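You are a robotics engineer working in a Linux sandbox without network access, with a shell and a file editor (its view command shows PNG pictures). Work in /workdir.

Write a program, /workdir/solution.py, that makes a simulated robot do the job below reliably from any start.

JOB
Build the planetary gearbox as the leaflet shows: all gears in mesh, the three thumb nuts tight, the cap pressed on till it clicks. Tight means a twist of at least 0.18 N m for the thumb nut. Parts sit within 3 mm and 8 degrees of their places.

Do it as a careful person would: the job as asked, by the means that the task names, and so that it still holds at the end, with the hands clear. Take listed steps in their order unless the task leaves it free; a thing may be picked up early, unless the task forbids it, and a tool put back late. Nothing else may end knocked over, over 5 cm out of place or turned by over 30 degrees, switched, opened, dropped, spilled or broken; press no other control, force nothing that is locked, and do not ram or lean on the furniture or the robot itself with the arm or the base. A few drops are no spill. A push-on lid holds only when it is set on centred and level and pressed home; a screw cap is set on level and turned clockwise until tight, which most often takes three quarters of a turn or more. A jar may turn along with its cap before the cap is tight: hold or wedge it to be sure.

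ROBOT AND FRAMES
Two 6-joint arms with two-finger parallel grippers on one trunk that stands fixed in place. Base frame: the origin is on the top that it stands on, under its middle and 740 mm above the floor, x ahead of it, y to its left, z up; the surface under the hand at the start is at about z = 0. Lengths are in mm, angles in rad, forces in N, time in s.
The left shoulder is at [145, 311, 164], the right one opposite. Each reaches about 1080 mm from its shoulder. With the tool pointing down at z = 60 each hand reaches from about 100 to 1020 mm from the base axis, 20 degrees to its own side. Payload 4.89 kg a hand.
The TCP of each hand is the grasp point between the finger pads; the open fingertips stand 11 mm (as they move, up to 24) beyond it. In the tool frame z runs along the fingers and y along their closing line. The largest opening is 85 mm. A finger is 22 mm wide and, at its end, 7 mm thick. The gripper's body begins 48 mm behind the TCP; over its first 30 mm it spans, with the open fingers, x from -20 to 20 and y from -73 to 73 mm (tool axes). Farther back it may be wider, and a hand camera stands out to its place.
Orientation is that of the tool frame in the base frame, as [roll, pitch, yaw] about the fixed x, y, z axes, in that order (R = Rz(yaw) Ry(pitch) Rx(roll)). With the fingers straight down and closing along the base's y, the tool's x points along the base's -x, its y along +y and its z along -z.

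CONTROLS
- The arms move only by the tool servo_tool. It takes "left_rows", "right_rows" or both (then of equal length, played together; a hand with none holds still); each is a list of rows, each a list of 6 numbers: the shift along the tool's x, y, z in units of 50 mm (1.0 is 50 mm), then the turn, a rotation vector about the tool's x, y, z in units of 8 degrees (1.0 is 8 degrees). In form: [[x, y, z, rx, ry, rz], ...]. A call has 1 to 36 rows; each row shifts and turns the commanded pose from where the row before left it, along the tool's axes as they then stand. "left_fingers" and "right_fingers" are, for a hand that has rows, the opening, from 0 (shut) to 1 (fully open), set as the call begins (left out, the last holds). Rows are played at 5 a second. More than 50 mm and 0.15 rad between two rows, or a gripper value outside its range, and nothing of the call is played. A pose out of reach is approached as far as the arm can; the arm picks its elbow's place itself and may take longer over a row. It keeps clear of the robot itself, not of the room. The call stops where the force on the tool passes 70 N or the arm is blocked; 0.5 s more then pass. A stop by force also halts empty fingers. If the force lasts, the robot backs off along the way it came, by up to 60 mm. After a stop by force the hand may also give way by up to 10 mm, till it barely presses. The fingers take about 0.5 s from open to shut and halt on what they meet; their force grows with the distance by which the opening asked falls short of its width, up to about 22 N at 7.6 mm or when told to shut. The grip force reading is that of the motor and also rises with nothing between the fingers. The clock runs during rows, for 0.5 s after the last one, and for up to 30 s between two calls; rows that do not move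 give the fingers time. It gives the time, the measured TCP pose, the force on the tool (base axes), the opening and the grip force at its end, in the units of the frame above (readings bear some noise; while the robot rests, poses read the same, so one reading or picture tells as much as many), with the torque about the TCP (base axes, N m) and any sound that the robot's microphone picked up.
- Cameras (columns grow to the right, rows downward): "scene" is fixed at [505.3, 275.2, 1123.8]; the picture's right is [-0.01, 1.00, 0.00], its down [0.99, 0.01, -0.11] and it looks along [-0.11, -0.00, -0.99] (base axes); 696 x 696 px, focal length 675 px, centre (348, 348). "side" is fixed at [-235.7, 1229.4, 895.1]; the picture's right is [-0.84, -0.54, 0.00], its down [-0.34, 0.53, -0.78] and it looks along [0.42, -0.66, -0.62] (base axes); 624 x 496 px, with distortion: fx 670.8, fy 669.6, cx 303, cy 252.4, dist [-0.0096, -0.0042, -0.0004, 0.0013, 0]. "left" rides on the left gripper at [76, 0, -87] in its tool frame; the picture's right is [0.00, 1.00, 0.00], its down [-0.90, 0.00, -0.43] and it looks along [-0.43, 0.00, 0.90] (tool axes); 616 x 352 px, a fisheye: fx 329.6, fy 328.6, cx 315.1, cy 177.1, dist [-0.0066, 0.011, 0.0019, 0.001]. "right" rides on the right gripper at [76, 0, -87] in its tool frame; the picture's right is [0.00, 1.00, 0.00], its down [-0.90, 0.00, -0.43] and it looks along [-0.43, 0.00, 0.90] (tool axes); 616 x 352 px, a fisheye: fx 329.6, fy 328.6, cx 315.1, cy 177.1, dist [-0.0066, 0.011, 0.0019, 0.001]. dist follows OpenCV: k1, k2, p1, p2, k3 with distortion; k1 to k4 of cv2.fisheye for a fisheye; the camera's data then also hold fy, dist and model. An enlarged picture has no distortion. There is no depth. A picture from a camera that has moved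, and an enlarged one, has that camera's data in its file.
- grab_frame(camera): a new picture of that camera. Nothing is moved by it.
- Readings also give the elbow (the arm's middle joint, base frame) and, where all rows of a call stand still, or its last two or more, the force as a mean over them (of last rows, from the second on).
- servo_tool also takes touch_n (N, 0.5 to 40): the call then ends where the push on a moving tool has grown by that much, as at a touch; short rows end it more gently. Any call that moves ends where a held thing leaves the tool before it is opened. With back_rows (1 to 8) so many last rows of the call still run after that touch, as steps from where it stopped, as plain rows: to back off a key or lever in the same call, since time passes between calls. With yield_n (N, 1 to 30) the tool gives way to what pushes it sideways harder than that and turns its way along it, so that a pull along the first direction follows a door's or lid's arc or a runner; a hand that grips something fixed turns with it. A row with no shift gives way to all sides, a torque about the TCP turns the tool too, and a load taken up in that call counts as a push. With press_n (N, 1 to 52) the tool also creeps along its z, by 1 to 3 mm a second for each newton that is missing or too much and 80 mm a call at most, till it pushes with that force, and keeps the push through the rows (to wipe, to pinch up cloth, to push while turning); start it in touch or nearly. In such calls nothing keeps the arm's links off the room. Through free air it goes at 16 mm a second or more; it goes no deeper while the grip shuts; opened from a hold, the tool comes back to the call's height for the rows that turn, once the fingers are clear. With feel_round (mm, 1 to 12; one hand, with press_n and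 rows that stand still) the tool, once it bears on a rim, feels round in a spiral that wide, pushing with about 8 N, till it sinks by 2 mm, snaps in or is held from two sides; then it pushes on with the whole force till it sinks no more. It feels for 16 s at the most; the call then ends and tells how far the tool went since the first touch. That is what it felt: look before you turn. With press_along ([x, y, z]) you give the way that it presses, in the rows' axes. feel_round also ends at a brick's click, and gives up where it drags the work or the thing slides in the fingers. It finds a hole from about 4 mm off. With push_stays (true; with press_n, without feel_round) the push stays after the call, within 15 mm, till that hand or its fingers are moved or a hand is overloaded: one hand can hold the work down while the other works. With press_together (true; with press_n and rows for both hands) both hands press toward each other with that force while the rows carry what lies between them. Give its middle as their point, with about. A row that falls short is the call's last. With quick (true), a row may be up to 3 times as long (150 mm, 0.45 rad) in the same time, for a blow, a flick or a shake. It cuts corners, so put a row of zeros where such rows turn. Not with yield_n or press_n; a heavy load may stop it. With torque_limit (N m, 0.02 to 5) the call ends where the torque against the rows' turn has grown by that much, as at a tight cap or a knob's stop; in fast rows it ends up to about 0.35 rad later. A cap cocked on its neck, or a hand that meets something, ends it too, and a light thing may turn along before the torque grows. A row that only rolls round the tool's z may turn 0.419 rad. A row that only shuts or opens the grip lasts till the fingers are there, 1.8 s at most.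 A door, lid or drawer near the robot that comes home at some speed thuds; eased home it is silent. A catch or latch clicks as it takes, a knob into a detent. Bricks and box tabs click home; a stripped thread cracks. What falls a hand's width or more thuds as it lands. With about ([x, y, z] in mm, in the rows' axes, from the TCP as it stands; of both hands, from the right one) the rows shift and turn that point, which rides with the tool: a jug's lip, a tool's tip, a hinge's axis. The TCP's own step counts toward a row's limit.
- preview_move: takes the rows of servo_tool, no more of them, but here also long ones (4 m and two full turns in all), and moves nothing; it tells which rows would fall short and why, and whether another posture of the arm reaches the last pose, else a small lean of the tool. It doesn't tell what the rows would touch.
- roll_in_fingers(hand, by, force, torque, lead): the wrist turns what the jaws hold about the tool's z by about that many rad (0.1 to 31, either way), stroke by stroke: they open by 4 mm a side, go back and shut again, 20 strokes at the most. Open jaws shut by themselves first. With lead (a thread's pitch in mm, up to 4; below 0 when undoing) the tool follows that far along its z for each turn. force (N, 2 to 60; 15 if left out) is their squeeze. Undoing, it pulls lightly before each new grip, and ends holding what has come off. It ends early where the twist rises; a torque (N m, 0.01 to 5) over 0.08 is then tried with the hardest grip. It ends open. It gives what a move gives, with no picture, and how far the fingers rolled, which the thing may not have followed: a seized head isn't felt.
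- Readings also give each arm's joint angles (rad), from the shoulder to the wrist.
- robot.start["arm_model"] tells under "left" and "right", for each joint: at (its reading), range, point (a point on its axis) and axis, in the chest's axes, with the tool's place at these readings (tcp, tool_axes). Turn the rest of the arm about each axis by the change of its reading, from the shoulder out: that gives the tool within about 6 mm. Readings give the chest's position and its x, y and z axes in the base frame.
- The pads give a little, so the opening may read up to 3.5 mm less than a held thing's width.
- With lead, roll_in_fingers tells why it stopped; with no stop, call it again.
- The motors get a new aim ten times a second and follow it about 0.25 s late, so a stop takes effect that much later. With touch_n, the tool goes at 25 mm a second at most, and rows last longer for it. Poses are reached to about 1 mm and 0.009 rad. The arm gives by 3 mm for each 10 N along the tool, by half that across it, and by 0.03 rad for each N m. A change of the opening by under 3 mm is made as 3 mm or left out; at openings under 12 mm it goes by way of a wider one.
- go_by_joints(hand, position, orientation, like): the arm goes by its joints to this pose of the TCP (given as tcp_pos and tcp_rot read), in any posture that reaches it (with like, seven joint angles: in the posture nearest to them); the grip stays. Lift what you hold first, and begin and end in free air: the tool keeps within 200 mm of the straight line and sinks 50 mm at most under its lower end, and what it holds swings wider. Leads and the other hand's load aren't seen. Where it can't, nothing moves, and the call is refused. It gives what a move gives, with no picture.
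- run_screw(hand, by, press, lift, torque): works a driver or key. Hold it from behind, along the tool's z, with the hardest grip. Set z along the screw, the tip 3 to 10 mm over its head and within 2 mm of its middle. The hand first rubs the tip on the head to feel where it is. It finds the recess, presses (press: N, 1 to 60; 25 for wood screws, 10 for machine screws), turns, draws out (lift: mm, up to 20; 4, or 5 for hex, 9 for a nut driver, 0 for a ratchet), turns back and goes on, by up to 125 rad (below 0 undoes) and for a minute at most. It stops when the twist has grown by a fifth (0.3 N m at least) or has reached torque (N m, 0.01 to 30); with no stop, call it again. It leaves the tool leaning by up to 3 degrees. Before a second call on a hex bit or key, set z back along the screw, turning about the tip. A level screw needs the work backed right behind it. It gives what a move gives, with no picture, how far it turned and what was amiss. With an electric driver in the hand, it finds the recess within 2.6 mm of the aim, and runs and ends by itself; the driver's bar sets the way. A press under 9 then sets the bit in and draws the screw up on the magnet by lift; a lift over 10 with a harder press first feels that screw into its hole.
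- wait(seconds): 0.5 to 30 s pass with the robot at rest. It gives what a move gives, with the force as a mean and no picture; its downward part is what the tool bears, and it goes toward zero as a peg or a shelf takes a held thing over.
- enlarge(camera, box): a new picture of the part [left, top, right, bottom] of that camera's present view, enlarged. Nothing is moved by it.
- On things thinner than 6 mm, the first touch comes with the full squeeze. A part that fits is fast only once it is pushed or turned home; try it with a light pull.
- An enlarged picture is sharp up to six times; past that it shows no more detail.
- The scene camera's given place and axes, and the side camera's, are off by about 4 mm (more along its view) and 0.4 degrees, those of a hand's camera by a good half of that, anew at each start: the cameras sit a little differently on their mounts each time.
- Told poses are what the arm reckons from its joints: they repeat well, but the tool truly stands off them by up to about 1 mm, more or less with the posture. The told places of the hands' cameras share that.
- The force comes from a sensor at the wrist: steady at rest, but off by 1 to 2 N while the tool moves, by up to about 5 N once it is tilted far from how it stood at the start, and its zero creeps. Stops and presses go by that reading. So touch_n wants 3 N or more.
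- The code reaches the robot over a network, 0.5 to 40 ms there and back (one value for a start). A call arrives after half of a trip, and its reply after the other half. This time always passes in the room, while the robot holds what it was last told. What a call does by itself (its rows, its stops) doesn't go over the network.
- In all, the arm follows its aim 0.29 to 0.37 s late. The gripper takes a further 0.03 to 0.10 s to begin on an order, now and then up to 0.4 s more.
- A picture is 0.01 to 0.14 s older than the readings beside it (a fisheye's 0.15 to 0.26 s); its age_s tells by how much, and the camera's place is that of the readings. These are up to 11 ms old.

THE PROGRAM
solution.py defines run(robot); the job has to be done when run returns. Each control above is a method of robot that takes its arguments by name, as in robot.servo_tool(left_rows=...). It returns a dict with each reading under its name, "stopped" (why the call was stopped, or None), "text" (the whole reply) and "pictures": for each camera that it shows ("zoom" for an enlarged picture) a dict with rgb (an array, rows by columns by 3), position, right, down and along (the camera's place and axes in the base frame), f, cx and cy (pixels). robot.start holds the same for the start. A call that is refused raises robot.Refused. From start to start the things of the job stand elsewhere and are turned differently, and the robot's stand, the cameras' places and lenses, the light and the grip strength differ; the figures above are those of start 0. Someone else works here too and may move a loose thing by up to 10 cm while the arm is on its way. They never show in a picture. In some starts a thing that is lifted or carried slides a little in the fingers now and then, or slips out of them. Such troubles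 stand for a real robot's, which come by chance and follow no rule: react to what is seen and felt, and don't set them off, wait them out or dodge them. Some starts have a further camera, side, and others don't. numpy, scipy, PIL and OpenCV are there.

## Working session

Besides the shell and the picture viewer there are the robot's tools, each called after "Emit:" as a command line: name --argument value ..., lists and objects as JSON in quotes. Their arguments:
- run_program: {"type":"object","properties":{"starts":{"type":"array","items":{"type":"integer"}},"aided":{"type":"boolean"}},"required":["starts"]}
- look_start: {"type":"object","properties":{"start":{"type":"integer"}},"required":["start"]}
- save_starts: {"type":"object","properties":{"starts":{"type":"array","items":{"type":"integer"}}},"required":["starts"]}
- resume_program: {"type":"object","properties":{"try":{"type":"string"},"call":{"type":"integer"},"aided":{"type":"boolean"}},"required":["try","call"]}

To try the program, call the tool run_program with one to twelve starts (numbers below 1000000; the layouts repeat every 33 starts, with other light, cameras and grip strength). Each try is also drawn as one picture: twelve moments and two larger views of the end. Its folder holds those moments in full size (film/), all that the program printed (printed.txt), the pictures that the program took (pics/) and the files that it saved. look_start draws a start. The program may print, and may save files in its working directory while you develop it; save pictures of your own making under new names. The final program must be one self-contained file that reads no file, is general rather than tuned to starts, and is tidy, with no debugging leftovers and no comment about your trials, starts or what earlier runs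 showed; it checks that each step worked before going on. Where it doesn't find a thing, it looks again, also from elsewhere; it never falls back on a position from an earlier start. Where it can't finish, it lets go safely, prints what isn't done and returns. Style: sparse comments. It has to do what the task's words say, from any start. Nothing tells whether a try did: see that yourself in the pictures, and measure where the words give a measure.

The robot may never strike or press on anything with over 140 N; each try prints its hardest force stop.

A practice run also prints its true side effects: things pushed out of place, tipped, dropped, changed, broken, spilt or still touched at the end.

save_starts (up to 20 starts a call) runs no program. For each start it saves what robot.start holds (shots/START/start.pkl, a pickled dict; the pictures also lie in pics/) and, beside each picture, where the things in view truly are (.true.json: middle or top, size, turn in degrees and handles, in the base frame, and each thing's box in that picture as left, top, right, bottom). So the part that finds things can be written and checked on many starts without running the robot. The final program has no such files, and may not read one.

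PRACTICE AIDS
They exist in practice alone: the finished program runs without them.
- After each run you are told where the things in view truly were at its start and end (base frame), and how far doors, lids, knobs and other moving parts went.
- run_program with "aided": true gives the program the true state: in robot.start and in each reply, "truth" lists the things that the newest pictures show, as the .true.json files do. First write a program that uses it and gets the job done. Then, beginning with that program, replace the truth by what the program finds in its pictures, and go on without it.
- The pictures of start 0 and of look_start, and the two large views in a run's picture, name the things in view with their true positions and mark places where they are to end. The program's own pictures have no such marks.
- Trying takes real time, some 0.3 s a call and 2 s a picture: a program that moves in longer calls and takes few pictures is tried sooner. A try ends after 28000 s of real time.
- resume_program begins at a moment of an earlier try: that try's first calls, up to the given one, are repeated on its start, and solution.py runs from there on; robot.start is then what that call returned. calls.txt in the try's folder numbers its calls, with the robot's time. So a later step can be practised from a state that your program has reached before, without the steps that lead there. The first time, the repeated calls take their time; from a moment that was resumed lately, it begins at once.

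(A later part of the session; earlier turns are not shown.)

Emit:
run_program --starts '[41,14,15,17,18,21,28,19,20,23,27,29]'

```text
start 41: the program ran to its end; ended at 1513 s after 734 calls; force stops 0; side effects: none; picture: runs/019_start41/film.png
truly, at the start (base frame, mm): gearbox base middle [216.0, -38.0, 54.0], turned -85.0 degrees; ring gear middle [192.0, 135.0, 12.0], turned -90.0 degrees; ring gear middle [0.0, 228.0, 12.0], turned 173.0 degrees; output carrier middle [213.0, -333.0, 24.0], turned 94.0 degrees; middle carrier middle [332.0, -286.0, 20.0], turned -107.0 degrees; planet gear middle [186.0, -205.0, 9.0], turned -5.0 degrees; planet gear middle [287.0, -513.0, 9.0], turned -82.0 degrees; planet gear middle [218.0, -459.0, 9.0], turned -98.0 degrees; planet gear middle [64.0, 102.0, 9.0], turned 153.0 degrees; planet gear middle [251.0, -156.0, 9.0], turned -123.0 degrees; planet gear middle [55.0, -166.0, 9.0], turned 63.0 degrees; sun gear middle [408.0, -175.0, 28.0], turned -137.0 degrees; gearbox lid middle [366.0, 185.0, 8.0], turned -5.0 degrees; ball bearing middle [319.0, 366.0, 4.0], turned -120.0 degrees; ball bearing middle [435.0, 325.0, 4.0], turned 140.0 degrees; gearbox crank middle [99.0, -297.0, 16.0], turned -38.0 degrees
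truly, at the end (base frame, mm): gearbox base middle [224.0, 0.0, 54.0], turned -103.0 degrees; ring gear middle [214.0, -4.0, 59.0], turned 138.0 degrees; ring gear middle [217.0, 7.0, 83.0], turned 17.0 degrees; output carrier middle [224.0, 6.0, 45.0], turned 137.0 degrees; middle carrier middle [212.0, 2.0, 72.0], turned -104.0 degrees; planet gear middle [240.0, 22.0, 85.0], turned -173.0 degrees; planet gear middle [190.0, 8.0, 85.0], turned 36.0 degrees; planet gear middle [227.0, -28.0, 85.0], turned -54.0 degrees; planet gear middle [228.0, -28.0, 61.0], turned -118.0 degrees; planet gear middle [190.0, 7.0, 61.0], turned -28.0 degrees; planet gear middle [240.0, 22.0, 61.0], turned -87.0 degrees; sun gear middle [219.0, 1.0, 104.0], turned -52.0 degrees; gearbox lid middle [214.0, -4.0, 102.0], turned 137.0 degrees; ball bearing middle [219.0, 1.0, 109.0], turned 108.0 degrees; ball bearing middle [219.0, 1.0, 43.0], turned -145.0 degrees; gearbox crank middle [213.0, -15.0, 128.0], turned -112.0 degrees

start 14: the program ran to its end; ended at 1391 s after 694 calls; force stops 0; side effects: none; picture: runs/019_start14/film.png
truly, at the start (base frame, mm): gearbox base middle [390.0, 19.0, 54.0], turned 152.0 degrees; ring gear middle [188.0, 137.0, 12.0], turned -155.0 degrees; ring gear middle [193.0, 302.0, 12.0], turned 89.0 degrees; output carrier middle [597.0, -298.0, 24.0], turned 78.0 degrees; middle carrier middle [268.0, -256.0, 20.0], turned 5.0 degrees; planet gear middle [94.0, -90.0, 9.0], turned 130.0 degrees; planet gear middle [460.0, -200.0, 9.0], turned 80.0 degrees; planet gear middle [133.0, -202.0, 9.0], turned -132.0 degrees; planet gear middle [125.0, -21.0, 9.0], turned -171.0 degrees; planet gear middle [345.0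, -373.0, 9.0], turned -36.0 degrees; planet gear middle [371.0, -262.0, 9.0], turned 42.0 degrees; sun gear middle [247.0, -132.0, 28.0], turned 83.0 degrees; gearbox lid middle [448.0, 256.0, 8.0], turned -44.0 degrees; ball bearing middle [312.0, 191.0, 4.0], turned -161.0 degrees; ball bearing middle [293.0, 388.0, 4.0], turned 156.0 degrees; gearbox crank middle [545.0, -404.0, 16.0], turned 40.0 degrees
truly, at the end (base frame, mm): gearbox base middle [355.0, 29.0, 54.0], turned 137.0 degrees; ring gear middle [354.0, 28.0, 59.0], turned 137.0 degrees; ring gear middle [354.0, 28.0, 83.0], turned 137.0 degrees; output carrier middle [364.0, 39.0, 45.0], turned 137.0 degrees; middle carrier middle [364.0, 39.0, 72.0], turned 138.0 degrees; planet gear middle [368.0, 4.0, 61.0], turned -148.0 degrees; planet gear middle [368.0, 5.0, 85.0], turned 149.0 degrees; planet gear middle [379.0, 55.0, 85.0], turned 59.0 degrees; planet gear middle [379.0, 55.0, 61.0], turned -149.0 degrees; planet gear middle [330.0, 40.0, 61.0], turned -88.0 degrees; planet gear middle [330.0, 39.0, 85.0], turned -1.0 degrees; sun gear middle [359.0, 33.0, 104.0], turned -98.0 degrees; gearbox lid middle [357.0, 39.0, 102.0], turned 17.0 degrees; ball bearing middle [359.0, 33.0, 43.0], turned -55.0 degrees; ball bearing middle [360.0, 33.0, 109.0], turned 9.0 degrees; gearbox crank middle [347.0, 44.0, 128.0], turned 140.0 degrees

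start 15: the program ran to its end; ended at 1448 s after 726 calls; force stops 0; side effects: none; picture: runs/019_start15/film.png
truly, at the start (base frame, mm): gearbox base middle [278.0, 145.0, 54.0], turned -88.0 degrees; ring gear middle [223.0, 304.0, 12.0], turned -89.0 degrees; ring gear middle [263.0, 471.0, 12.0], turned -158.0 degrees; output carrier middle [215.0, -257.0, 24.0], turned -95.0 degrees; middle carrier middle [418.0, -285.0, 20.0], turned 72.0 degrees; planet gear middle [425.0, 204.0, 9.0], turned 69.0 degrees; planet gear middle [397.0, 28.0, 9.0], turned 125.0 degrees; planet gear middle [108.0, 152.0, 9.0], turned -89.0 degrees; planet gear middle [127.0, -42.0, 9.0], turned -107.0 degrees; planet gear middle [60.0, 91.0, 9.0], turned -158.0 degrees; planet gear middle [497.0, -82.0, 9.0], turned 40.0 degrees; sun gear middle [119.0, -186.0, 28.0], turned 2.0 degrees; gearbox lid middle [396.0, 306.0, 8.0], turned 87.0 degrees; ball bearing middle [442.0, 427.0, 4.0], turned -116.0 degrees; ball bearing middle [488.0, 512.0, 4.0], turned 99.0 degrees; gearbox crank middle [248.0, 6.0, 16.0], turned 94.0 degrees
truly, at the end (base frame, mm): gearbox base middle [276.0, 146.0, 54.0], turned -87.0 degrees; ring gear middle [277.0, 146.0, 59.0], turned -87.0 degrees; ring gear middle [277.0, 146.0, 83.0], turned -87.0 degrees; output carrier middle [274.0, 152.0, 45.0], turned 150.0 degrees; middle carrier middle [263.0, 146.0, 72.0], turned -94.0 degrees; planet gear middle [241.0, 145.0, 61.0], turned -129.0 degrees; planet gear middle [287.0, 170.0, 85.0], turned -1.0 degrees; planet gear middle [285.0, 172.0, 61.0], turned 140.0 degrees; planet gear middle [284.0, 119.0, 85.0], turned 179.0 degrees; planet gear middle [286.0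, 120.0, 61.0], turned 109.0 degrees; planet gear middle [241.0, 148.0, 85.0], turned 30.0 degrees; sun gear middle [271.0, 146.0, 104.0], turned -23.0 degrees; gearbox lid middle [267.0, 140.0, 102.0], turned 153.0 degrees; ball bearing middle [270.0, 145.0, 43.0], turned 79.0 degrees; ball bearing middle [271.0, 146.0, 109.0], turned -52.0 degrees; gearbox crank middle [272.0, 130.0, 128.0], turned -86.0 degrees

start 17: the program ran to its end; ended at 1481 s after 740 calls; force stops 0; side effects: none; picture: runs/019_start17/film.png
truly, at the start (base frame, mm): gearbox base middle [205.0, 98.0, 54.0], turned -92.0 degrees; ring gear middle [197.0, 256.0, 12.0], turned -92.0 degrees; ring gear middle [272.0, 458.0, 12.0], turned 72.0 degrees; output carrier middle [358.0, 127.0, 24.0], turned 24.0 degrees; middle carrier middle [477.0, -242.0, 20.0], turned 9.0 degrees; planet gear middle [82.0, -123.0, 9.0], turned -108.0 degrees; planet gear middle [292.0, -118.0, 9.0], turned 95.0 degrees; planet gear middle [331.0, 46.0, 9.0], turned -126.0 degrees; planet gear middle [505.0, -34.0, 9.0], turned 104.0 degrees; planet gear middle [499.0, -111.0, 9.0], turned 83.0 degrees; planet gear middle [416.0, -155.0, 9.0], turned -79.0 degrees; sun gear middle [387.0, -310.0, 28.0], turned 118.0 degrees; gearbox lid middle [461.0, 279.0, 8.0], turned -20.0 degrees; ball bearing middle [471.0, 428.0, 4.0], turned -170.0 degrees; ball bearing middle [400.0, 528.0, 4.0], turned 143.0 degrees; gearbox crank middle [195.0, -231.0, 16.0], turned 26.0 degrees
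truly, at the end (base frame, mm): gearbox base middle [203.0, 99.0, 54.0], turned -92.0 degrees; ring gear middle [195.0, 105.0, 83.0], turned 28.0 degrees; ring gear middle [195.0, 94.0, 59.0], turned 148.0 degrees; output carrier middle [191.0, 100.0, 45.0], turned -91.0 degrees; middle carrier middle [191.0, 99.0, 72.0], turned -89.0 degrees; planet gear middle [213.0, 73.0, 61.0], turned 161.0 degrees; planet gear middle [168.0, 100.0, 61.0], turned -139.0 degrees; planet gear middle [214.0, 125.0, 61.0], turned 71.0 degrees; planet gear middle [213.0, 125.0, 85.0], turned 98.0 degrees; planet gear middle [168.0, 99.0, 85.0], turned -141.0 degrees; planet gear middle [213.0, 74.0, 85.0], turned 157.0 degrees; sun gear middle [199.0, 99.0, 104.0], turned -22.0 degrees; gearbox lid middle [205.0, 99.0, 102.0], turned -92.0 degrees; ball bearing middle [198.0, 99.0, 43.0], turned -111.0 degrees; ball bearing middle [199.0, 99.0, 109.0], turned -83.0 degrees; gearbox crank middle [199.0, 83.0, 128.0], turned -87.0 degrees

start 18: the program ran to its end; ended at 1452 s after 732 calls; force stops 0; side effects: none; picture: runs/019_start18/film.png
truly, at the start (base frame, mm): gearbox base middle [342.0, 190.0, 54.0], turned -66.0 degrees; ring gear middle [231.0, 384.0, 12.0], turned -92.0 degrees; ring gear middle [198.0, 563.0, 12.0], turned -1.0 degrees; output carrier middle [305.0, 11.0, 24.0], turned -28.0 degrees; middle carrier middle [500.0, -183.0, 20.0], turned 91.0 degrees; planet gear middle [170.0, 129.0, 9.0], turned -172.0 degrees; planet gear middle [85.0, -202.0, 9.0], turned -145.0 degrees; planet gear middle [95.0, -118.0, 9.0], turned 98.0 degrees; planet gear middle [509.0, -87.0, 9.0], turned 105.0 degrees; planet gear middle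 [161.0, -47.0, 9.0], turned -13.0 degrees; planet gear middle [509.0, -8.0, 9.0], turned -54.0 degrees; sun gear middle [134.0, 50.0, 28.0], turned 94.0 degrees; gearbox lid middle [396.0, 398.0, 8.0], turned -20.0 degrees; ball bearing middle [396.0, 606.0, 4.0], turned 131.0 degrees; ball bearing middle [563.0, 581.0, 4.0], turned -121.0 degrees; gearbox crank middle [270.0, -179.0, 16.0], turned -158.0 degrees
truly, at the end (base frame, mm): gearbox base middle [338.0, 191.0, 54.0], turned -70.0 degrees; ring gear middle [339.0, 192.0, 59.0], turned -70.0 degrees; ring gear middle [332.0, 183.0, 83.0], turned 170.0 degrees; output carrier middle [334.0, 197.0, 45.0], turned 170.0 degrees; middle carrier middle [335.0, 197.0, 72.0], turned 169.0 degrees; planet gear middle [305.0, 180.0, 85.0], turned -141.0 degrees; planet gear middle [339.0, 219.0, 85.0], turned -22.0 degrees; planet gear middle [338.0, 219.0, 61.0], turned -142.0 degrees; planet gear middle [356.0, 170.0, 85.0], turned 68.0 degrees; sun gear middle [333.0, 190.0, 104.0], turned -105.0 degrees; gearbox lid middle [332.0, 183.0, 102.0], turned 170.0 degrees; ball bearing middle [333.0, 190.0, 43.0], turned 113.0 degrees; ball bearing middle [333.0, 190.0, 109.0], turned -117.0 degrees; gearbox crank middle [330.0, 174.0, 128.0], turned -102.0 degrees; thumb nut middle [323.0, 131.0, 108.0], turned 83.0 degrees; thumb nut middle [287.0, 228.0, 108.0], turned -23.0 degrees

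start 21: the program ran to its end; ended at 1297 s after 698 calls; force stops 0; side effects: none; picture: runs/019_start21/film.png
truly, at the start (base frame, mm): gearbox base middle [323.0, 220.0, 54.0], turned 169.0 degrees; ring gear middle [292.0, 385.0, 12.0], turned -90.0 degrees; ring gear middle [234.0, 548.0, 12.0], turned -92.0 degrees; output carrier middle [479.0, 44.0, 24.0], turned -13.0 degrees; middle carrier middle [133.0, 189.0, 20.0], turned 126.0 degrees; planet gear middle [237.0, -237.0, 9.0], turned -85.0 degrees; planet gear middle [574.0, -34.0, 9.0], turned -29.0 degrees; planet gear middle [327.0, -147.0, 9.0], turned 106.0 degrees; planet gear middle [505.0, 125.0, 9.0], turned -84.0 degrees; planet gear middle [166.0, 52.0, 9.0], turned 135.0 degrees; planet gear middle [120.0, -182.0, 9.0], turned -141.0 degrees; sun gear middle [89.0, 71.0, 28.0], turned -86.0 degrees; gearbox lid middle [461.0, 409.0, 8.0], turned -34.0 degrees; ball bearing middle [470.0, 549.0, 4.0], turned -38.0 degrees; ball bearing middle [557.0, 574.0, 4.0], turned 148.0 degrees; gearbox crank middle [423.0, -170.0, 16.0], turned 99.0 degrees
truly, at the end (base frame, mm): gearbox base middle [320.0, 221.0, 54.0], turned 168.0 degrees; ring gear middle [316.0, 230.0, 59.0], turned 48.0 degrees; ring gear middle [316.0, 230.0, 83.0], turned 48.0 degrees; output carrier middle [323.0, 233.0, 45.0], turned 169.0 degrees; middle carrier middle [314.0, 224.0, 72.0], turned -71.0 degrees; planet gear middle [344.0, 206.0, 85.0], turned -149.0 degrees; planet gear middle [327.0, 255.0, 85.0], turned 2.0 degrees; planet gear middle [293.0, 216.0, 85.0], turned -88.0 degrees; planet gear middle [327.0, 255.0, 61.0], turned -176.0 degrees; planet gear middle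 [344.0, 206.0, 61.0], turned 61.0 degrees; planet gear middle [293.0, 216.0, 61.0], turned -147.0 degrees; sun gear middle [321.0, 226.0, 104.0], turned 173.0 degrees; gearbox lid middle [319.0, 219.0, 102.0], turned 168.0 degrees; ball bearing middle [321.0, 226.0, 43.0], turned 102.0 degrees; ball bearing middle [321.0, 226.0, 109.0], turned -89.0 degrees; gearbox crank middle [305.0, 227.0, 128.0], turned 175.0 degrees

start 28: the program ran to its end; ended at 1415 s after 713 calls; force stops 0; side effects: none; picture: runs/019_start28/film.png
truly, at the start (base frame, mm): gearbox base middle [192.0, -32.0, 54.0], turned 171.0 degrees; ring gear middle [260.0, 133.0, 12.0], turned -89.0 degrees; ring gear middle [194.0, 283.0, 12.0], turned -178.0 degrees; output carrier middle [369.0, -281.0, 24.0], turned -96.0 degrees; middle carrier middle [32.0, -279.0, 20.0], turned -52.0 degrees; planet gear middle [337.0, 21.0, 9.0], turned -117.0 degrees; planet gear middle [422.0, -90.0, 9.0], turned 158.0 degrees; planet gear middle [230.0, -184.0, 9.0], turned -66.0 degrees; planet gear middle [504.0, -294.0, 9.0], turned 91.0 degrees; planet gear middle [130.0, -171.0, 9.0], turned 70.0 degrees; planet gear middle [231.0, -382.0, 9.0], turned -112.0 degrees; sun gear middle [205.0, -319.0, 28.0], turned -30.0 degrees; gearbox lid middle [434.0, 182.0, 8.0], turned -32.0 degrees; ball bearing middle [576.0, 323.0, 4.0], turned 129.0 degrees; ball bearing middle [295.0, 238.0, 4.0], turned -132.0 degrees; gearbox crank middle [486.0, -216.0, 16.0], turned -104.0 degrees
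truly, at the end (base frame, mm): gearbox base middle [192.0, -35.0, 54.0], turned 170.0 degrees; ring gear middle [192.0, -37.0, 59.0], turned 170.0 degrees; ring gear middle [192.0, -37.0, 83.0], turned 170.0 degrees; output carrier middle [186.0, -33.0, 45.0], turned -70.0 degrees; middle carrier middle [186.0, -33.0, 72.0], turned -69.0 degrees; planet gear middle [198.0, -1.0, 85.0], turned -28.0 degrees; planet gear middle [165.0, -41.0, 85.0], turned -57.0 degrees; planet gear middle [198.0, -1.0, 61.0], turned 125.0 degrees; planet gear middle [165.0, -40.0, 61.0], turned 94.0 degrees; planet gear middle [216.0, -49.0, 61.0], turned -176.0 degrees; planet gear middle [216.0, -49.0, 85.0], turned 2.0 degrees; sun gear middle [193.0, -30.0, 104.0], turned 116.0 degrees; gearbox lid middle [188.0, -26.0, 102.0], turned 50.0 degrees; ball bearing middle [193.0, -30.0, 108.0], turned 102.0 degrees; ball bearing middle [193.0, -30.0, 43.0], turned -8.0 degrees; gearbox crank middle [177.0, -29.0, 128.0], turned 178.0 degrees

start 19: the program ran to its end; ended at 958 s after 528 calls; force stops 0; side effects: none; picture: runs/019_start19/film.png
truly, at the start (base frame, mm): gearbox base middle [356.0, -67.0, 54.0], turned 27.0 degrees; ring gear middle [144.0, -40.0, 12.0], turned -61.0 degrees; ring gear middle [113.0, 181.0, 12.0], turned 166.0 degrees; output carrier middle [568.0, -398.0, 24.0], turned -90.0 degrees; middle carrier middle [429.0, -365.0, 20.0], turned 7.0 degrees; planet gear middle [503.0, -159.0, 9.0], turned 46.0 degrees; planet gear middle [253.0, -442.0, 9.0], turned -146.0 degrees; planet gear middle [168.0, -264.0, 9.0], turned -147.0 degrees; planet gear middle [254.0, -264.0, 9.0], turned -130.0 degrees; planet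 gear middle [420.0, -545.0, 9.0], turned -63.0 degrees; planet gear middle [450.0, -285.0, 9.0], turned 35.0 degrees; sun gear middle [483.0, -218.0, 28.0], turned 97.0 degrees; gearbox lid middle [326.0, 198.0, 8.0], turned 133.0 degrees; ball bearing middle [353.0, 323.0, 4.0], turned -11.0 degrees; ball bearing middle [455.0, 150.0, 4.0], turned 105.0 degrees; gearbox crank middle [333.0, -454.0, 16.0], turned -179.0 degrees
truly, at the end (base frame, mm): gearbox base middle [166.0, 29.0, 54.0], turned 79.0 degrees; ring gear middle [176.0, 33.0, 59.0], turned -41.0 degrees; ring gear middle [165.0, 29.0, 83.0], turned 79.0 degrees; output carrier middle [166.0, 22.0, 45.0], turned -42.0 degrees; middle carrier middle [166.0, 22.0, 72.0], turned -41.0 degrees; planet gear middle [200.0, 21.0, 61.0], turned 34.0 degrees; planet gear middle [151.0, 5.0, 85.0], turned -116.0 degrees; planet gear middle [200.0, 22.0, 85.0], turned 2.0 degrees; planet gear middle [161.0, 56.0, 85.0], turned 121.0 degrees; planet gear middle [161.0, 56.0, 61.0], turned 2.0 degrees; planet gear middle [151.0, 5.0, 61.0], turned 66.0 degrees; sun gear middle [171.0, 28.0, 104.0], turned -100.0 degrees; gearbox lid middle [174.0, 21.0, 102.0], turned -161.0 degrees; ball bearing middle [172.0, 28.0, 109.0], turned 66.0 degrees; ball bearing middle [171.0, 27.0, 43.0], turned -27.0 degrees; gearbox crank middle [333.0, -454.0, 16.0], turned -179.0 degrees
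Stopped because the gearbox is not where it was. Not fitted: nut, nut, nut, crank, cap

start 20: the program ran to its end; ended at 1375 s after 678 calls; force stops 0; side effects: none; picture: runs/019_start20/film.png
truly, at the start (base frame, mm): gearbox base middle [318.0, 25.0, 54.0], turned -9.0 degrees; ring gear middle [292.0, 185.0, 12.0], turned -90.0 degrees; ring gear middle [109.0, 220.0, 12.0], turned -173.0 degrees; output carrier middle [474.0, -109.0, 24.0], turned -148.0 degrees; middle carrier middle [275.0, -197.0, 20.0], turned 141.0 degrees; planet gear middle [106.0, -17.0, 9.0], turned 41.0 degrees; planet gear middle [155.0, -183.0, 9.0], turned 51.0 degrees; planet gear middle [397.0, -325.0, 9.0], turned 21.0 degrees; planet gear middle [516.0, -366.0, 9.0], turned 4.0 degrees; planet gear middle [489.0, 60.0, 9.0], turned -3.0 degrees; planet gear middle [504.0, -260.0, 9.0], turned -138.0 degrees; sun gear middle [279.0, -422.0, 28.0], turned -21.0 degrees; gearbox lid middle [433.0, 208.0, 8.0], turned 1.0 degrees; ball bearing middle [439.0, 363.0, 4.0], turned 2.0 degrees; ball bearing middle [499.0, 328.0, 4.0], turned 142.0 degrees; gearbox crank middle [192.0, -435.0, 16.0], turned 166.0 degrees
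truly, at the end (base frame, mm): gearbox base middle [317.0, 27.0, 54.0], turned -10.0 degrees; ring gear middle [321.0, 19.0, 59.0], turned -130.0 degrees; ring gear middle [309.0, 21.0, 83.0], turned 110.0 degrees; output carrier middle [315.0, 16.0, 45.0], turned -10.0 degrees; middle carrier middle [323.0, 26.0, 72.0], turned 111.0 degrees; planet gear middle [344.0, 33.0, 61.0], turned -148.0 degrees; planet gear middle [311.0, -6.0, 85.0], turned -90.0 degrees; planet gear middle [311.0, -7.0, 61.0], turned 63.0 degrees; planet gear middle [293.0, 42.0, 61.0], turned -55.0 degrees; planet gear middle [293.0, 42.0, 85.0], turned -29.0 degrees; planet gear middle [344.0, 34.0, 85.0], turned 30.0 degrees; sun gear middle [316.0, 23.0, 104.0], turned -123.0 degrees; gearbox lid middle [309.0, 21.0, 102.0], turned 110.0 degrees; ball bearing middle [316.0, 23.0, 108.0], turned -158.0 degrees; ball bearing middle [316.0, 23.0, 43.0], turned -94.0 degrees; gearbox crank middle [333.0, 22.0, 128.0], turned -3.0 degrees

start 23: the program ran to its end; ended at 1518 s after 780 calls; force stops 0; side effects: none; picture: runs/019_start23/film.png
truly, at the start (base frame, mm): gearbox base middle [324.0, 12.0, 54.0], turned -91.0 degrees; ring gear middle [299.0, 167.0, 12.0], turned -92.0 degrees; ring gear middle [235.0, 369.0, 12.0], turned 126.0 degrees; output carrier middle [293.0, -144.0, 24.0], turned 127.0 degrees; middle carrier middle [342.0, -330.0, 20.0], turned -100.0 degrees; planet gear middle [319.0, -445.0, 9.0], turned -177.0 degrees; planet gear middle [181.0, -78.0, 9.0], turned 146.0 degrees; planet gear middle [189.0, 75.0, 9.0], turned -57.0 degrees; planet gear middle [519.0, -21.0, 9.0], turned 58.0 degrees; planet gear middle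 [255.0, -263.0, 9.0], turned 161.0 degrees; planet gear middle [485.0, -298.0, 9.0], turned 158.0 degrees; sun gear middle [517.0, -119.0, 28.0], turned -86.0 degrees; gearbox lid middle [467.0, 299.0, 8.0], turned 33.0 degrees; ball bearing middle [386.0, 423.0, 4.0], turned -102.0 degrees; ball bearing middle [576.0, 429.0, 4.0], turned -100.0 degrees; gearbox crank middle [433.0, -415.0, 16.0], turned -122.0 degrees
truly, at the end (base frame, mm): gearbox base middle [352.0, 28.0, 54.0], turned -151.0 degrees; ring gear middle [353.0, 27.0, 59.0], turned -151.0 degrees; ring gear middle [353.0, 38.0, 83.0], turned -31.0 degrees; output carrier middle [346.0, 39.0, 45.0], turned -150.0 degrees; middle carrier middle [358.0, 32.0, 72.0], turned 89.0 degrees; planet gear middle [336.0, 59.0, 85.0], turned -73.0 degrees; planet gear middle [335.0, 7.0, 61.0], turned -167.0 degrees; planet gear middle [336.0, 58.0, 61.0], turned 45.0 degrees; planet gear middle [334.0, 7.0, 85.0], turned -74.0 degrees; planet gear middle [380.0, 32.0, 85.0], turned -44.0 degrees; planet gear middle [380.0, 32.0, 61.0], turned -45.0 degrees; sun gear middle [350.0, 33.0, 104.0], turned 84.0 degrees; gearbox lid middle [353.0, 26.0, 102.0], turned -151.0 degrees; ball bearing middle [350.0, 33.0, 43.0], turned -121.0 degrees; ball bearing middle [350.0, 33.0, 109.0], turned -39.0 degrees; gearbox crank middle [335.0, 27.0, 128.0], turned -158.0 degrees

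start 27: the program ran to its end; ended at 1529 s after 735 calls; force stops 0; side effects: none; picture: runs/019_start27/film.png
truly, at the start (base frame, mm): gearbox base middle [310.0, 48.0, 54.0], turned -91.0 degrees; ring gear middle [213.0, 235.0, 12.0], turned -12.0 degrees; ring gear middle [262.0, 422.0, 12.0], turned -169.0 degrees; output carrier middle [294.0, -92.0, 24.0], turned -13.0 degrees; middle carrier middle [326.0, -420.0, 20.0], turned 99.0 degrees; planet gear middle [443.0, 63.0, 9.0], turned -53.0 degrees; planet gear middle [207.0, -145.0, 9.0], turned -35.0 degrees; planet gear middle [150.0, 116.0, 9.0], turned 82.0 degrees; planet gear middle [462.0, 142.0, 9.0], turned 34.0 degrees; planet gear middle [427.0, -161.0, 9.0], turned -55.0 degrees; planet gear middle [188.0, -283.0, 9.0], turned 29.0 degrees; sun gear middle [85.0, -71.0, 28.0], turned 127.0 degrees; gearbox lid middle [384.0, 268.0, 8.0], turned 0.0 degrees; ball bearing middle [348.0, 168.0, 4.0], turned -154.0 degrees; ball bearing middle [438.0, 480.0, 4.0], turned -19.0 degrees; gearbox crank middle [518.0, -293.0, 16.0], turned 39.0 degrees
truly, at the end (base frame, mm): gearbox base middle [309.0, 46.0, 54.0], turned -92.0 degrees; ring gear middle [301.0, 40.0, 59.0], turned 148.0 degrees; ring gear middle [301.0, 40.0, 83.0], turned 148.0 degrees; output carrier middle [308.0, 52.0, 45.0], turned 149.0 degrees; middle carrier middle [297.0, 46.0, 72.0], turned -91.0 degrees; planet gear middle [320.0, 72.0, 85.0], turned 164.0 degrees; planet gear middle [320.0, 72.0, 61.0], turned 134.0 degrees; planet gear middle [319.0, 20.0, 61.0], turned 162.0 degrees; planet gear middle [275.0, 47.0, 61.0], turned 13.0 degrees; planet gear middle [319.0,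 20.0, 85.0], turned -169.0 degrees; planet gear middle [275.0, 47.0, 85.0], turned 13.0 degrees; sun gear middle [305.0, 46.0, 104.0], turned 148.0 degrees; gearbox lid middle [311.0, 46.0, 102.0], turned -92.0 degrees; ball bearing middle [304.0, 46.0, 43.0], turned 86.0 degrees; ball bearing middle [305.0, 47.0, 109.0], turned 97.0 degrees; gearbox crank middle [303.0, 30.0, 128.0], turned -95.0 degrees

start 29: the program ran to its end; ended at 1427 s after 685 calls; force stops 0; side effects: none; picture: runs/019_start29/film.png
truly, at the start (base frame, mm): gearbox base middle [274.0, 9.0, 54.0], turned -168.0 degrees; ring gear middle [292.0, 185.0, 12.0], turned -90.0 degrees; ring gear middle [234.0, 364.0, 12.0], turned -4.0 degrees; output carrier middle [476.0, -214.0, 24.0], turned 13.0 degrees; middle carrier middle [435.0, -348.0, 20.0], turned 120.0 degrees; planet gear middle [284.0, -313.0, 9.0], turned 81.0 degrees; planet gear middle [242.0, -381.0, 9.0], turned 65.0 degrees; planet gear middle [346.0, -266.0, 9.0], turned 60.0 degrees; planet gear middle [490.0, 29.0, 9.0], turned 42.0 degrees; planet gear middle [81.0, -180.0, 9.0], turned 136.0 degrees; planet gear middle [134.0, -84.0, 9.0], turned -14.0 degrees; sun gear middle [390.0, -477.0, 28.0], turned -99.0 degrees; gearbox lid middle [479.0, 170.0, 8.0], turned -22.0 degrees; ball bearing middle [102.0, 98.0, 4.0], turned -33.0 degrees; ball bearing middle [360.0, 326.0, 4.0], turned 72.0 degrees; gearbox crank middle [317.0, -185.0, 16.0], turned 103.0 degrees
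truly, at the end (base frame, mm): gearbox base middle [278.0, 9.0, 54.0], turned -179.0 degrees; ring gear middle [283.0, 17.0, 59.0], turned -59.0 degrees; ring gear middle [284.0, 17.0, 83.0], turned -59.0 degrees; output carrier middle [272.0, 10.0, 45.0], turned -58.0 degrees; middle carrier middle [272.0, 10.0, 72.0], turned -58.0 degrees; planet gear middle [305.0, -1.0, 85.0], turned -167.0 degrees; planet gear middle [277.0, 44.0, 85.0], turned -45.0 degrees; planet gear middle [304.0, -1.0, 61.0], turned 165.0 degrees; planet gear middle [253.0, -2.0, 61.0], turned -165.0 degrees; planet gear middle [253.0, -2.0, 85.0], turned -47.0 degrees; planet gear middle [277.0, 43.0, 61.0], turned -132.0 degrees; sun gear middle [279.0, 13.0, 104.0], turned 96.0 degrees; gearbox lid middle [284.0, 17.0, 102.0], turned -59.0 degrees; ball bearing middle [278.0, 13.0, 43.0], turned 119.0 degrees; ball bearing middle [278.0, 14.0, 109.0], turned 29.0 degrees; gearbox crank middle [264.0, 20.0, 128.0], turned 159.0 degrees
```

```bash
cd /workdir; cat s.py; python3 s.py 019 'TROUBLE|gone|rummage' 150 | head -90
```

```text
import sys,glob,re
for f in sorted(glob.glob(f'/workdir/runs/{sys.argv[1]}*/log.txt')):
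    L=open(f).read().splitlines(); step=''
    print('##',f.split('/')[-2],L[-1][:6],'s')
    for l in L:
        m=re.search(r'=== STEP (\d+ .*) call',l)
        if m: step=m[1]
        if re.search(sys.argv[2] if len(sys.argv)>2 else r'TROUBLE|bring out|lower [01]\.|gone|heard: (?!snap)',l): print('  ',step,'|',re.sub(r'\s+',' ',l.replace('np.float64',''))[:int(sys.argv[3]) if len(sys.argv)>3 else 150])
## 019_start14  3609  s
   15 nut |  2590 TROUBLE the nut is not where it was put
   15 nut |  2624 rummage 193 nut 0.93 [418.88 15.2 97.6 ] 0.48
   16 nut |  3077 TROUBLE the nut is not seated
   16 nut |  3231 TROUBLE the nut is not seated
## 019_start15  3791  s
   3 planet |  708 TROUBLE the planet is not where it was seen
   4 planet |  835 TROUBLE the planet could not be lifted: stopped in row 9 (left hand): the held thing left the tool; the commanded pose is now the measured one
   9 planet |  1303 TROUBLE the planet could not be lifted: stopped in row 9 (left hand): the held thing left the tool; the commanded pose is now the measured one
   15 nut |  2651 TROUBLE the nut is not seated
   17 crank |  3484 TROUBLE the crank did not go in
   17 crank |  3582 TROUBLE the crank did not go in
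## 019_start17  3754  s
   9 planet |  1212 gone planet [ 497.86 -110.69 0.01]
   12 lid |  1486 TROUBLE the lid could not be lifted: stopped in row 9 (left hand): the held thing left the tool; the commanded pose is now the measured one
   14 nut |  2253 TROUBLE the nut is not seated
   14 nut |  2262 gone nut [ 356.21 -213.96 -0. ]
   15 nut |  2815 TROUBLE the nut is not seated
   16 nut |  3364 TROUBLE the nut is not seated
   17 crank |  3571 gone crank [ 179.29 -237.21 -0.01]
   17 crank |  3584 TROUBLE the crank has been moved
## 019_start18  3830  s
   1 output carrier |  474 gone planet [513.39 -6.66 -0.03]
   9 planet |  1261 gone holder [379.92 50.4 0.04]
   10 planet |  1330 gone nut [232.09 43.4 -0.06]
   14 nut |  2129 TROUBLE the nut is not seated
   15 nut |  2622 TROUBLE the nut is not seated
   16 nut |  3276 TROUBLE the nut is not seated
   16 nut |  3448 TROUBLE the nut is not seated
   17 crank |  3711 TROUBLE the crank did not go in
## 019_start19  3209  s
    |  164 gone nut [ 350.84 -492.64 -0.02]
   14 nut |  2354 TROUBLE the nut is not seated
   14 nut |  2549 TROUBLE the gearbox is not where it was
   14 nut |  2624 TROUBLE the right arm did not get there: None
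   14 nut |  2749 TROUBLE the right arm did not get there: None
   14 nut |  3010 TROUBLE the right arm did not get there: None
   14 nut |  3120 TROUBLE the gearbox is not where it was
   14 nut |  3135 TROUBLE the gearbox is not where it was
   14 nut |  3149 TROUBLE the gearbox is not where it was
   14 nut |  3165 TROUBLE the gearbox is not where it was
   14 nut |  3180 TROUBLE the gearbox is not where it was
   14 nut |  3195 TROUBLE the gearbox is not where it was
   14 nut |  3209 TROUBLE the gearbox is not where it was
## 019_start20  3422  s
   1 output carrier |  443 gone planet [ 394.26 -326.6 0. ]
   6 middle carrier |  898 gone middle carrier [ 271.05 -204.96 -0. ]
   6 middle carrier |  904 TROUBLE the middle carrier has been moved
   9 planet |  1214 TROUBLE the planet could not be lifted: stopped in row 7 (left hand): the held thing left the tool; the commanded pose is now the measured one
   14 nut |  1718 TROUBLE the left arm did not get there: stopped in row 16 (left hand): the held thing left the tool; the commanded pose is now the measured one
## 019_start21  3447  s
   13 bearing |  1506 TROUBLE the left arm did not get there: stopped in row 6 (left hand): the held thing left the tool; the commanded pose is now the measured one
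   14 nut |  1701 TROUBLE the nut is not where it was seen
   16 nut |  2856 TROUBLE the nut is not seated
   16 nut |  3071 TROUBLE the nut is not seated
## 019_start23  3885  s
   0 bearing |  397 TROUBLE the bearing is not where it was seen
   1 output carrier |  585 gone cap [ 371.28 -241.74 -0. ]
   14 nut |  1979 TROUBLE the nut is not seated
   14 nut |  2352 TROUBLE the nut is not where it was put
   14 nut |  2373 gone nut [442.56 98.15 0.04]
   14 nut |  2393 rummage 211 nut 0.9 [404.87 50.12 96.17] 11.63
   15 nut |  2827 TROUBLE the nut is not seated
   16 nut |  3502 TROUBLE the nut is not seated
## 019_start27  3929  s
   0 bearing |  372 gone planet [154.58 118.1 -0.01]
   14 nut |  1925 TROUBLE the nut is not seated
   14 nut |  2137 TROUBLE the nut is not seated
   15 nut |  2880 TROUBLE the nut is not seated
   16 nut |  3314 TROUBLE the nut is not seated
   16 nut |  3520 TROUBLE the nut is not seated
   16 nut |  3525 gone cap [ 502.19 -162.76 -0.02]
## 019_start28  3584  s
   13 bearing |  1647 gone nut [363.44 -41.36 -0.06]
   14 nut |  1963 TROUBLE the nut is not seated
   15 nut |  2390 TROUBLE the nut is not where it was seen
   15 nut |  2401 gone cap [312.49 -80.06 -0.04]
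   15 nut |  2796 TROUBLE the nut is not seated
   16 nut |  2985 TROUBLE the nut is not where it was seen
## 019_start29  3719  s
   1 output carrier |  468 gone nut [ 257.54 -142.57 -0.08]
   14 nut |  2072 TROUBLE the nut is not seated
   14 nut |  2079 gone holder [ 382.36 -146.47 0. ]
   16 nut |  3223 TROUBLE the nut is not seated
   17 crank |  3589 TROUBLE the crank did not go in
## 019_start41  3777  s
   1 output carrier |  477 gone crank [ 92.14 -286.08 0. ]
   7 ring |  1039 TROUBLE the left arm cannot make room
   7 ring |  1040 TROUBLE the left arm cannot make room
   7 ring |  1040 TROUBLE the left arm cannot make room
```

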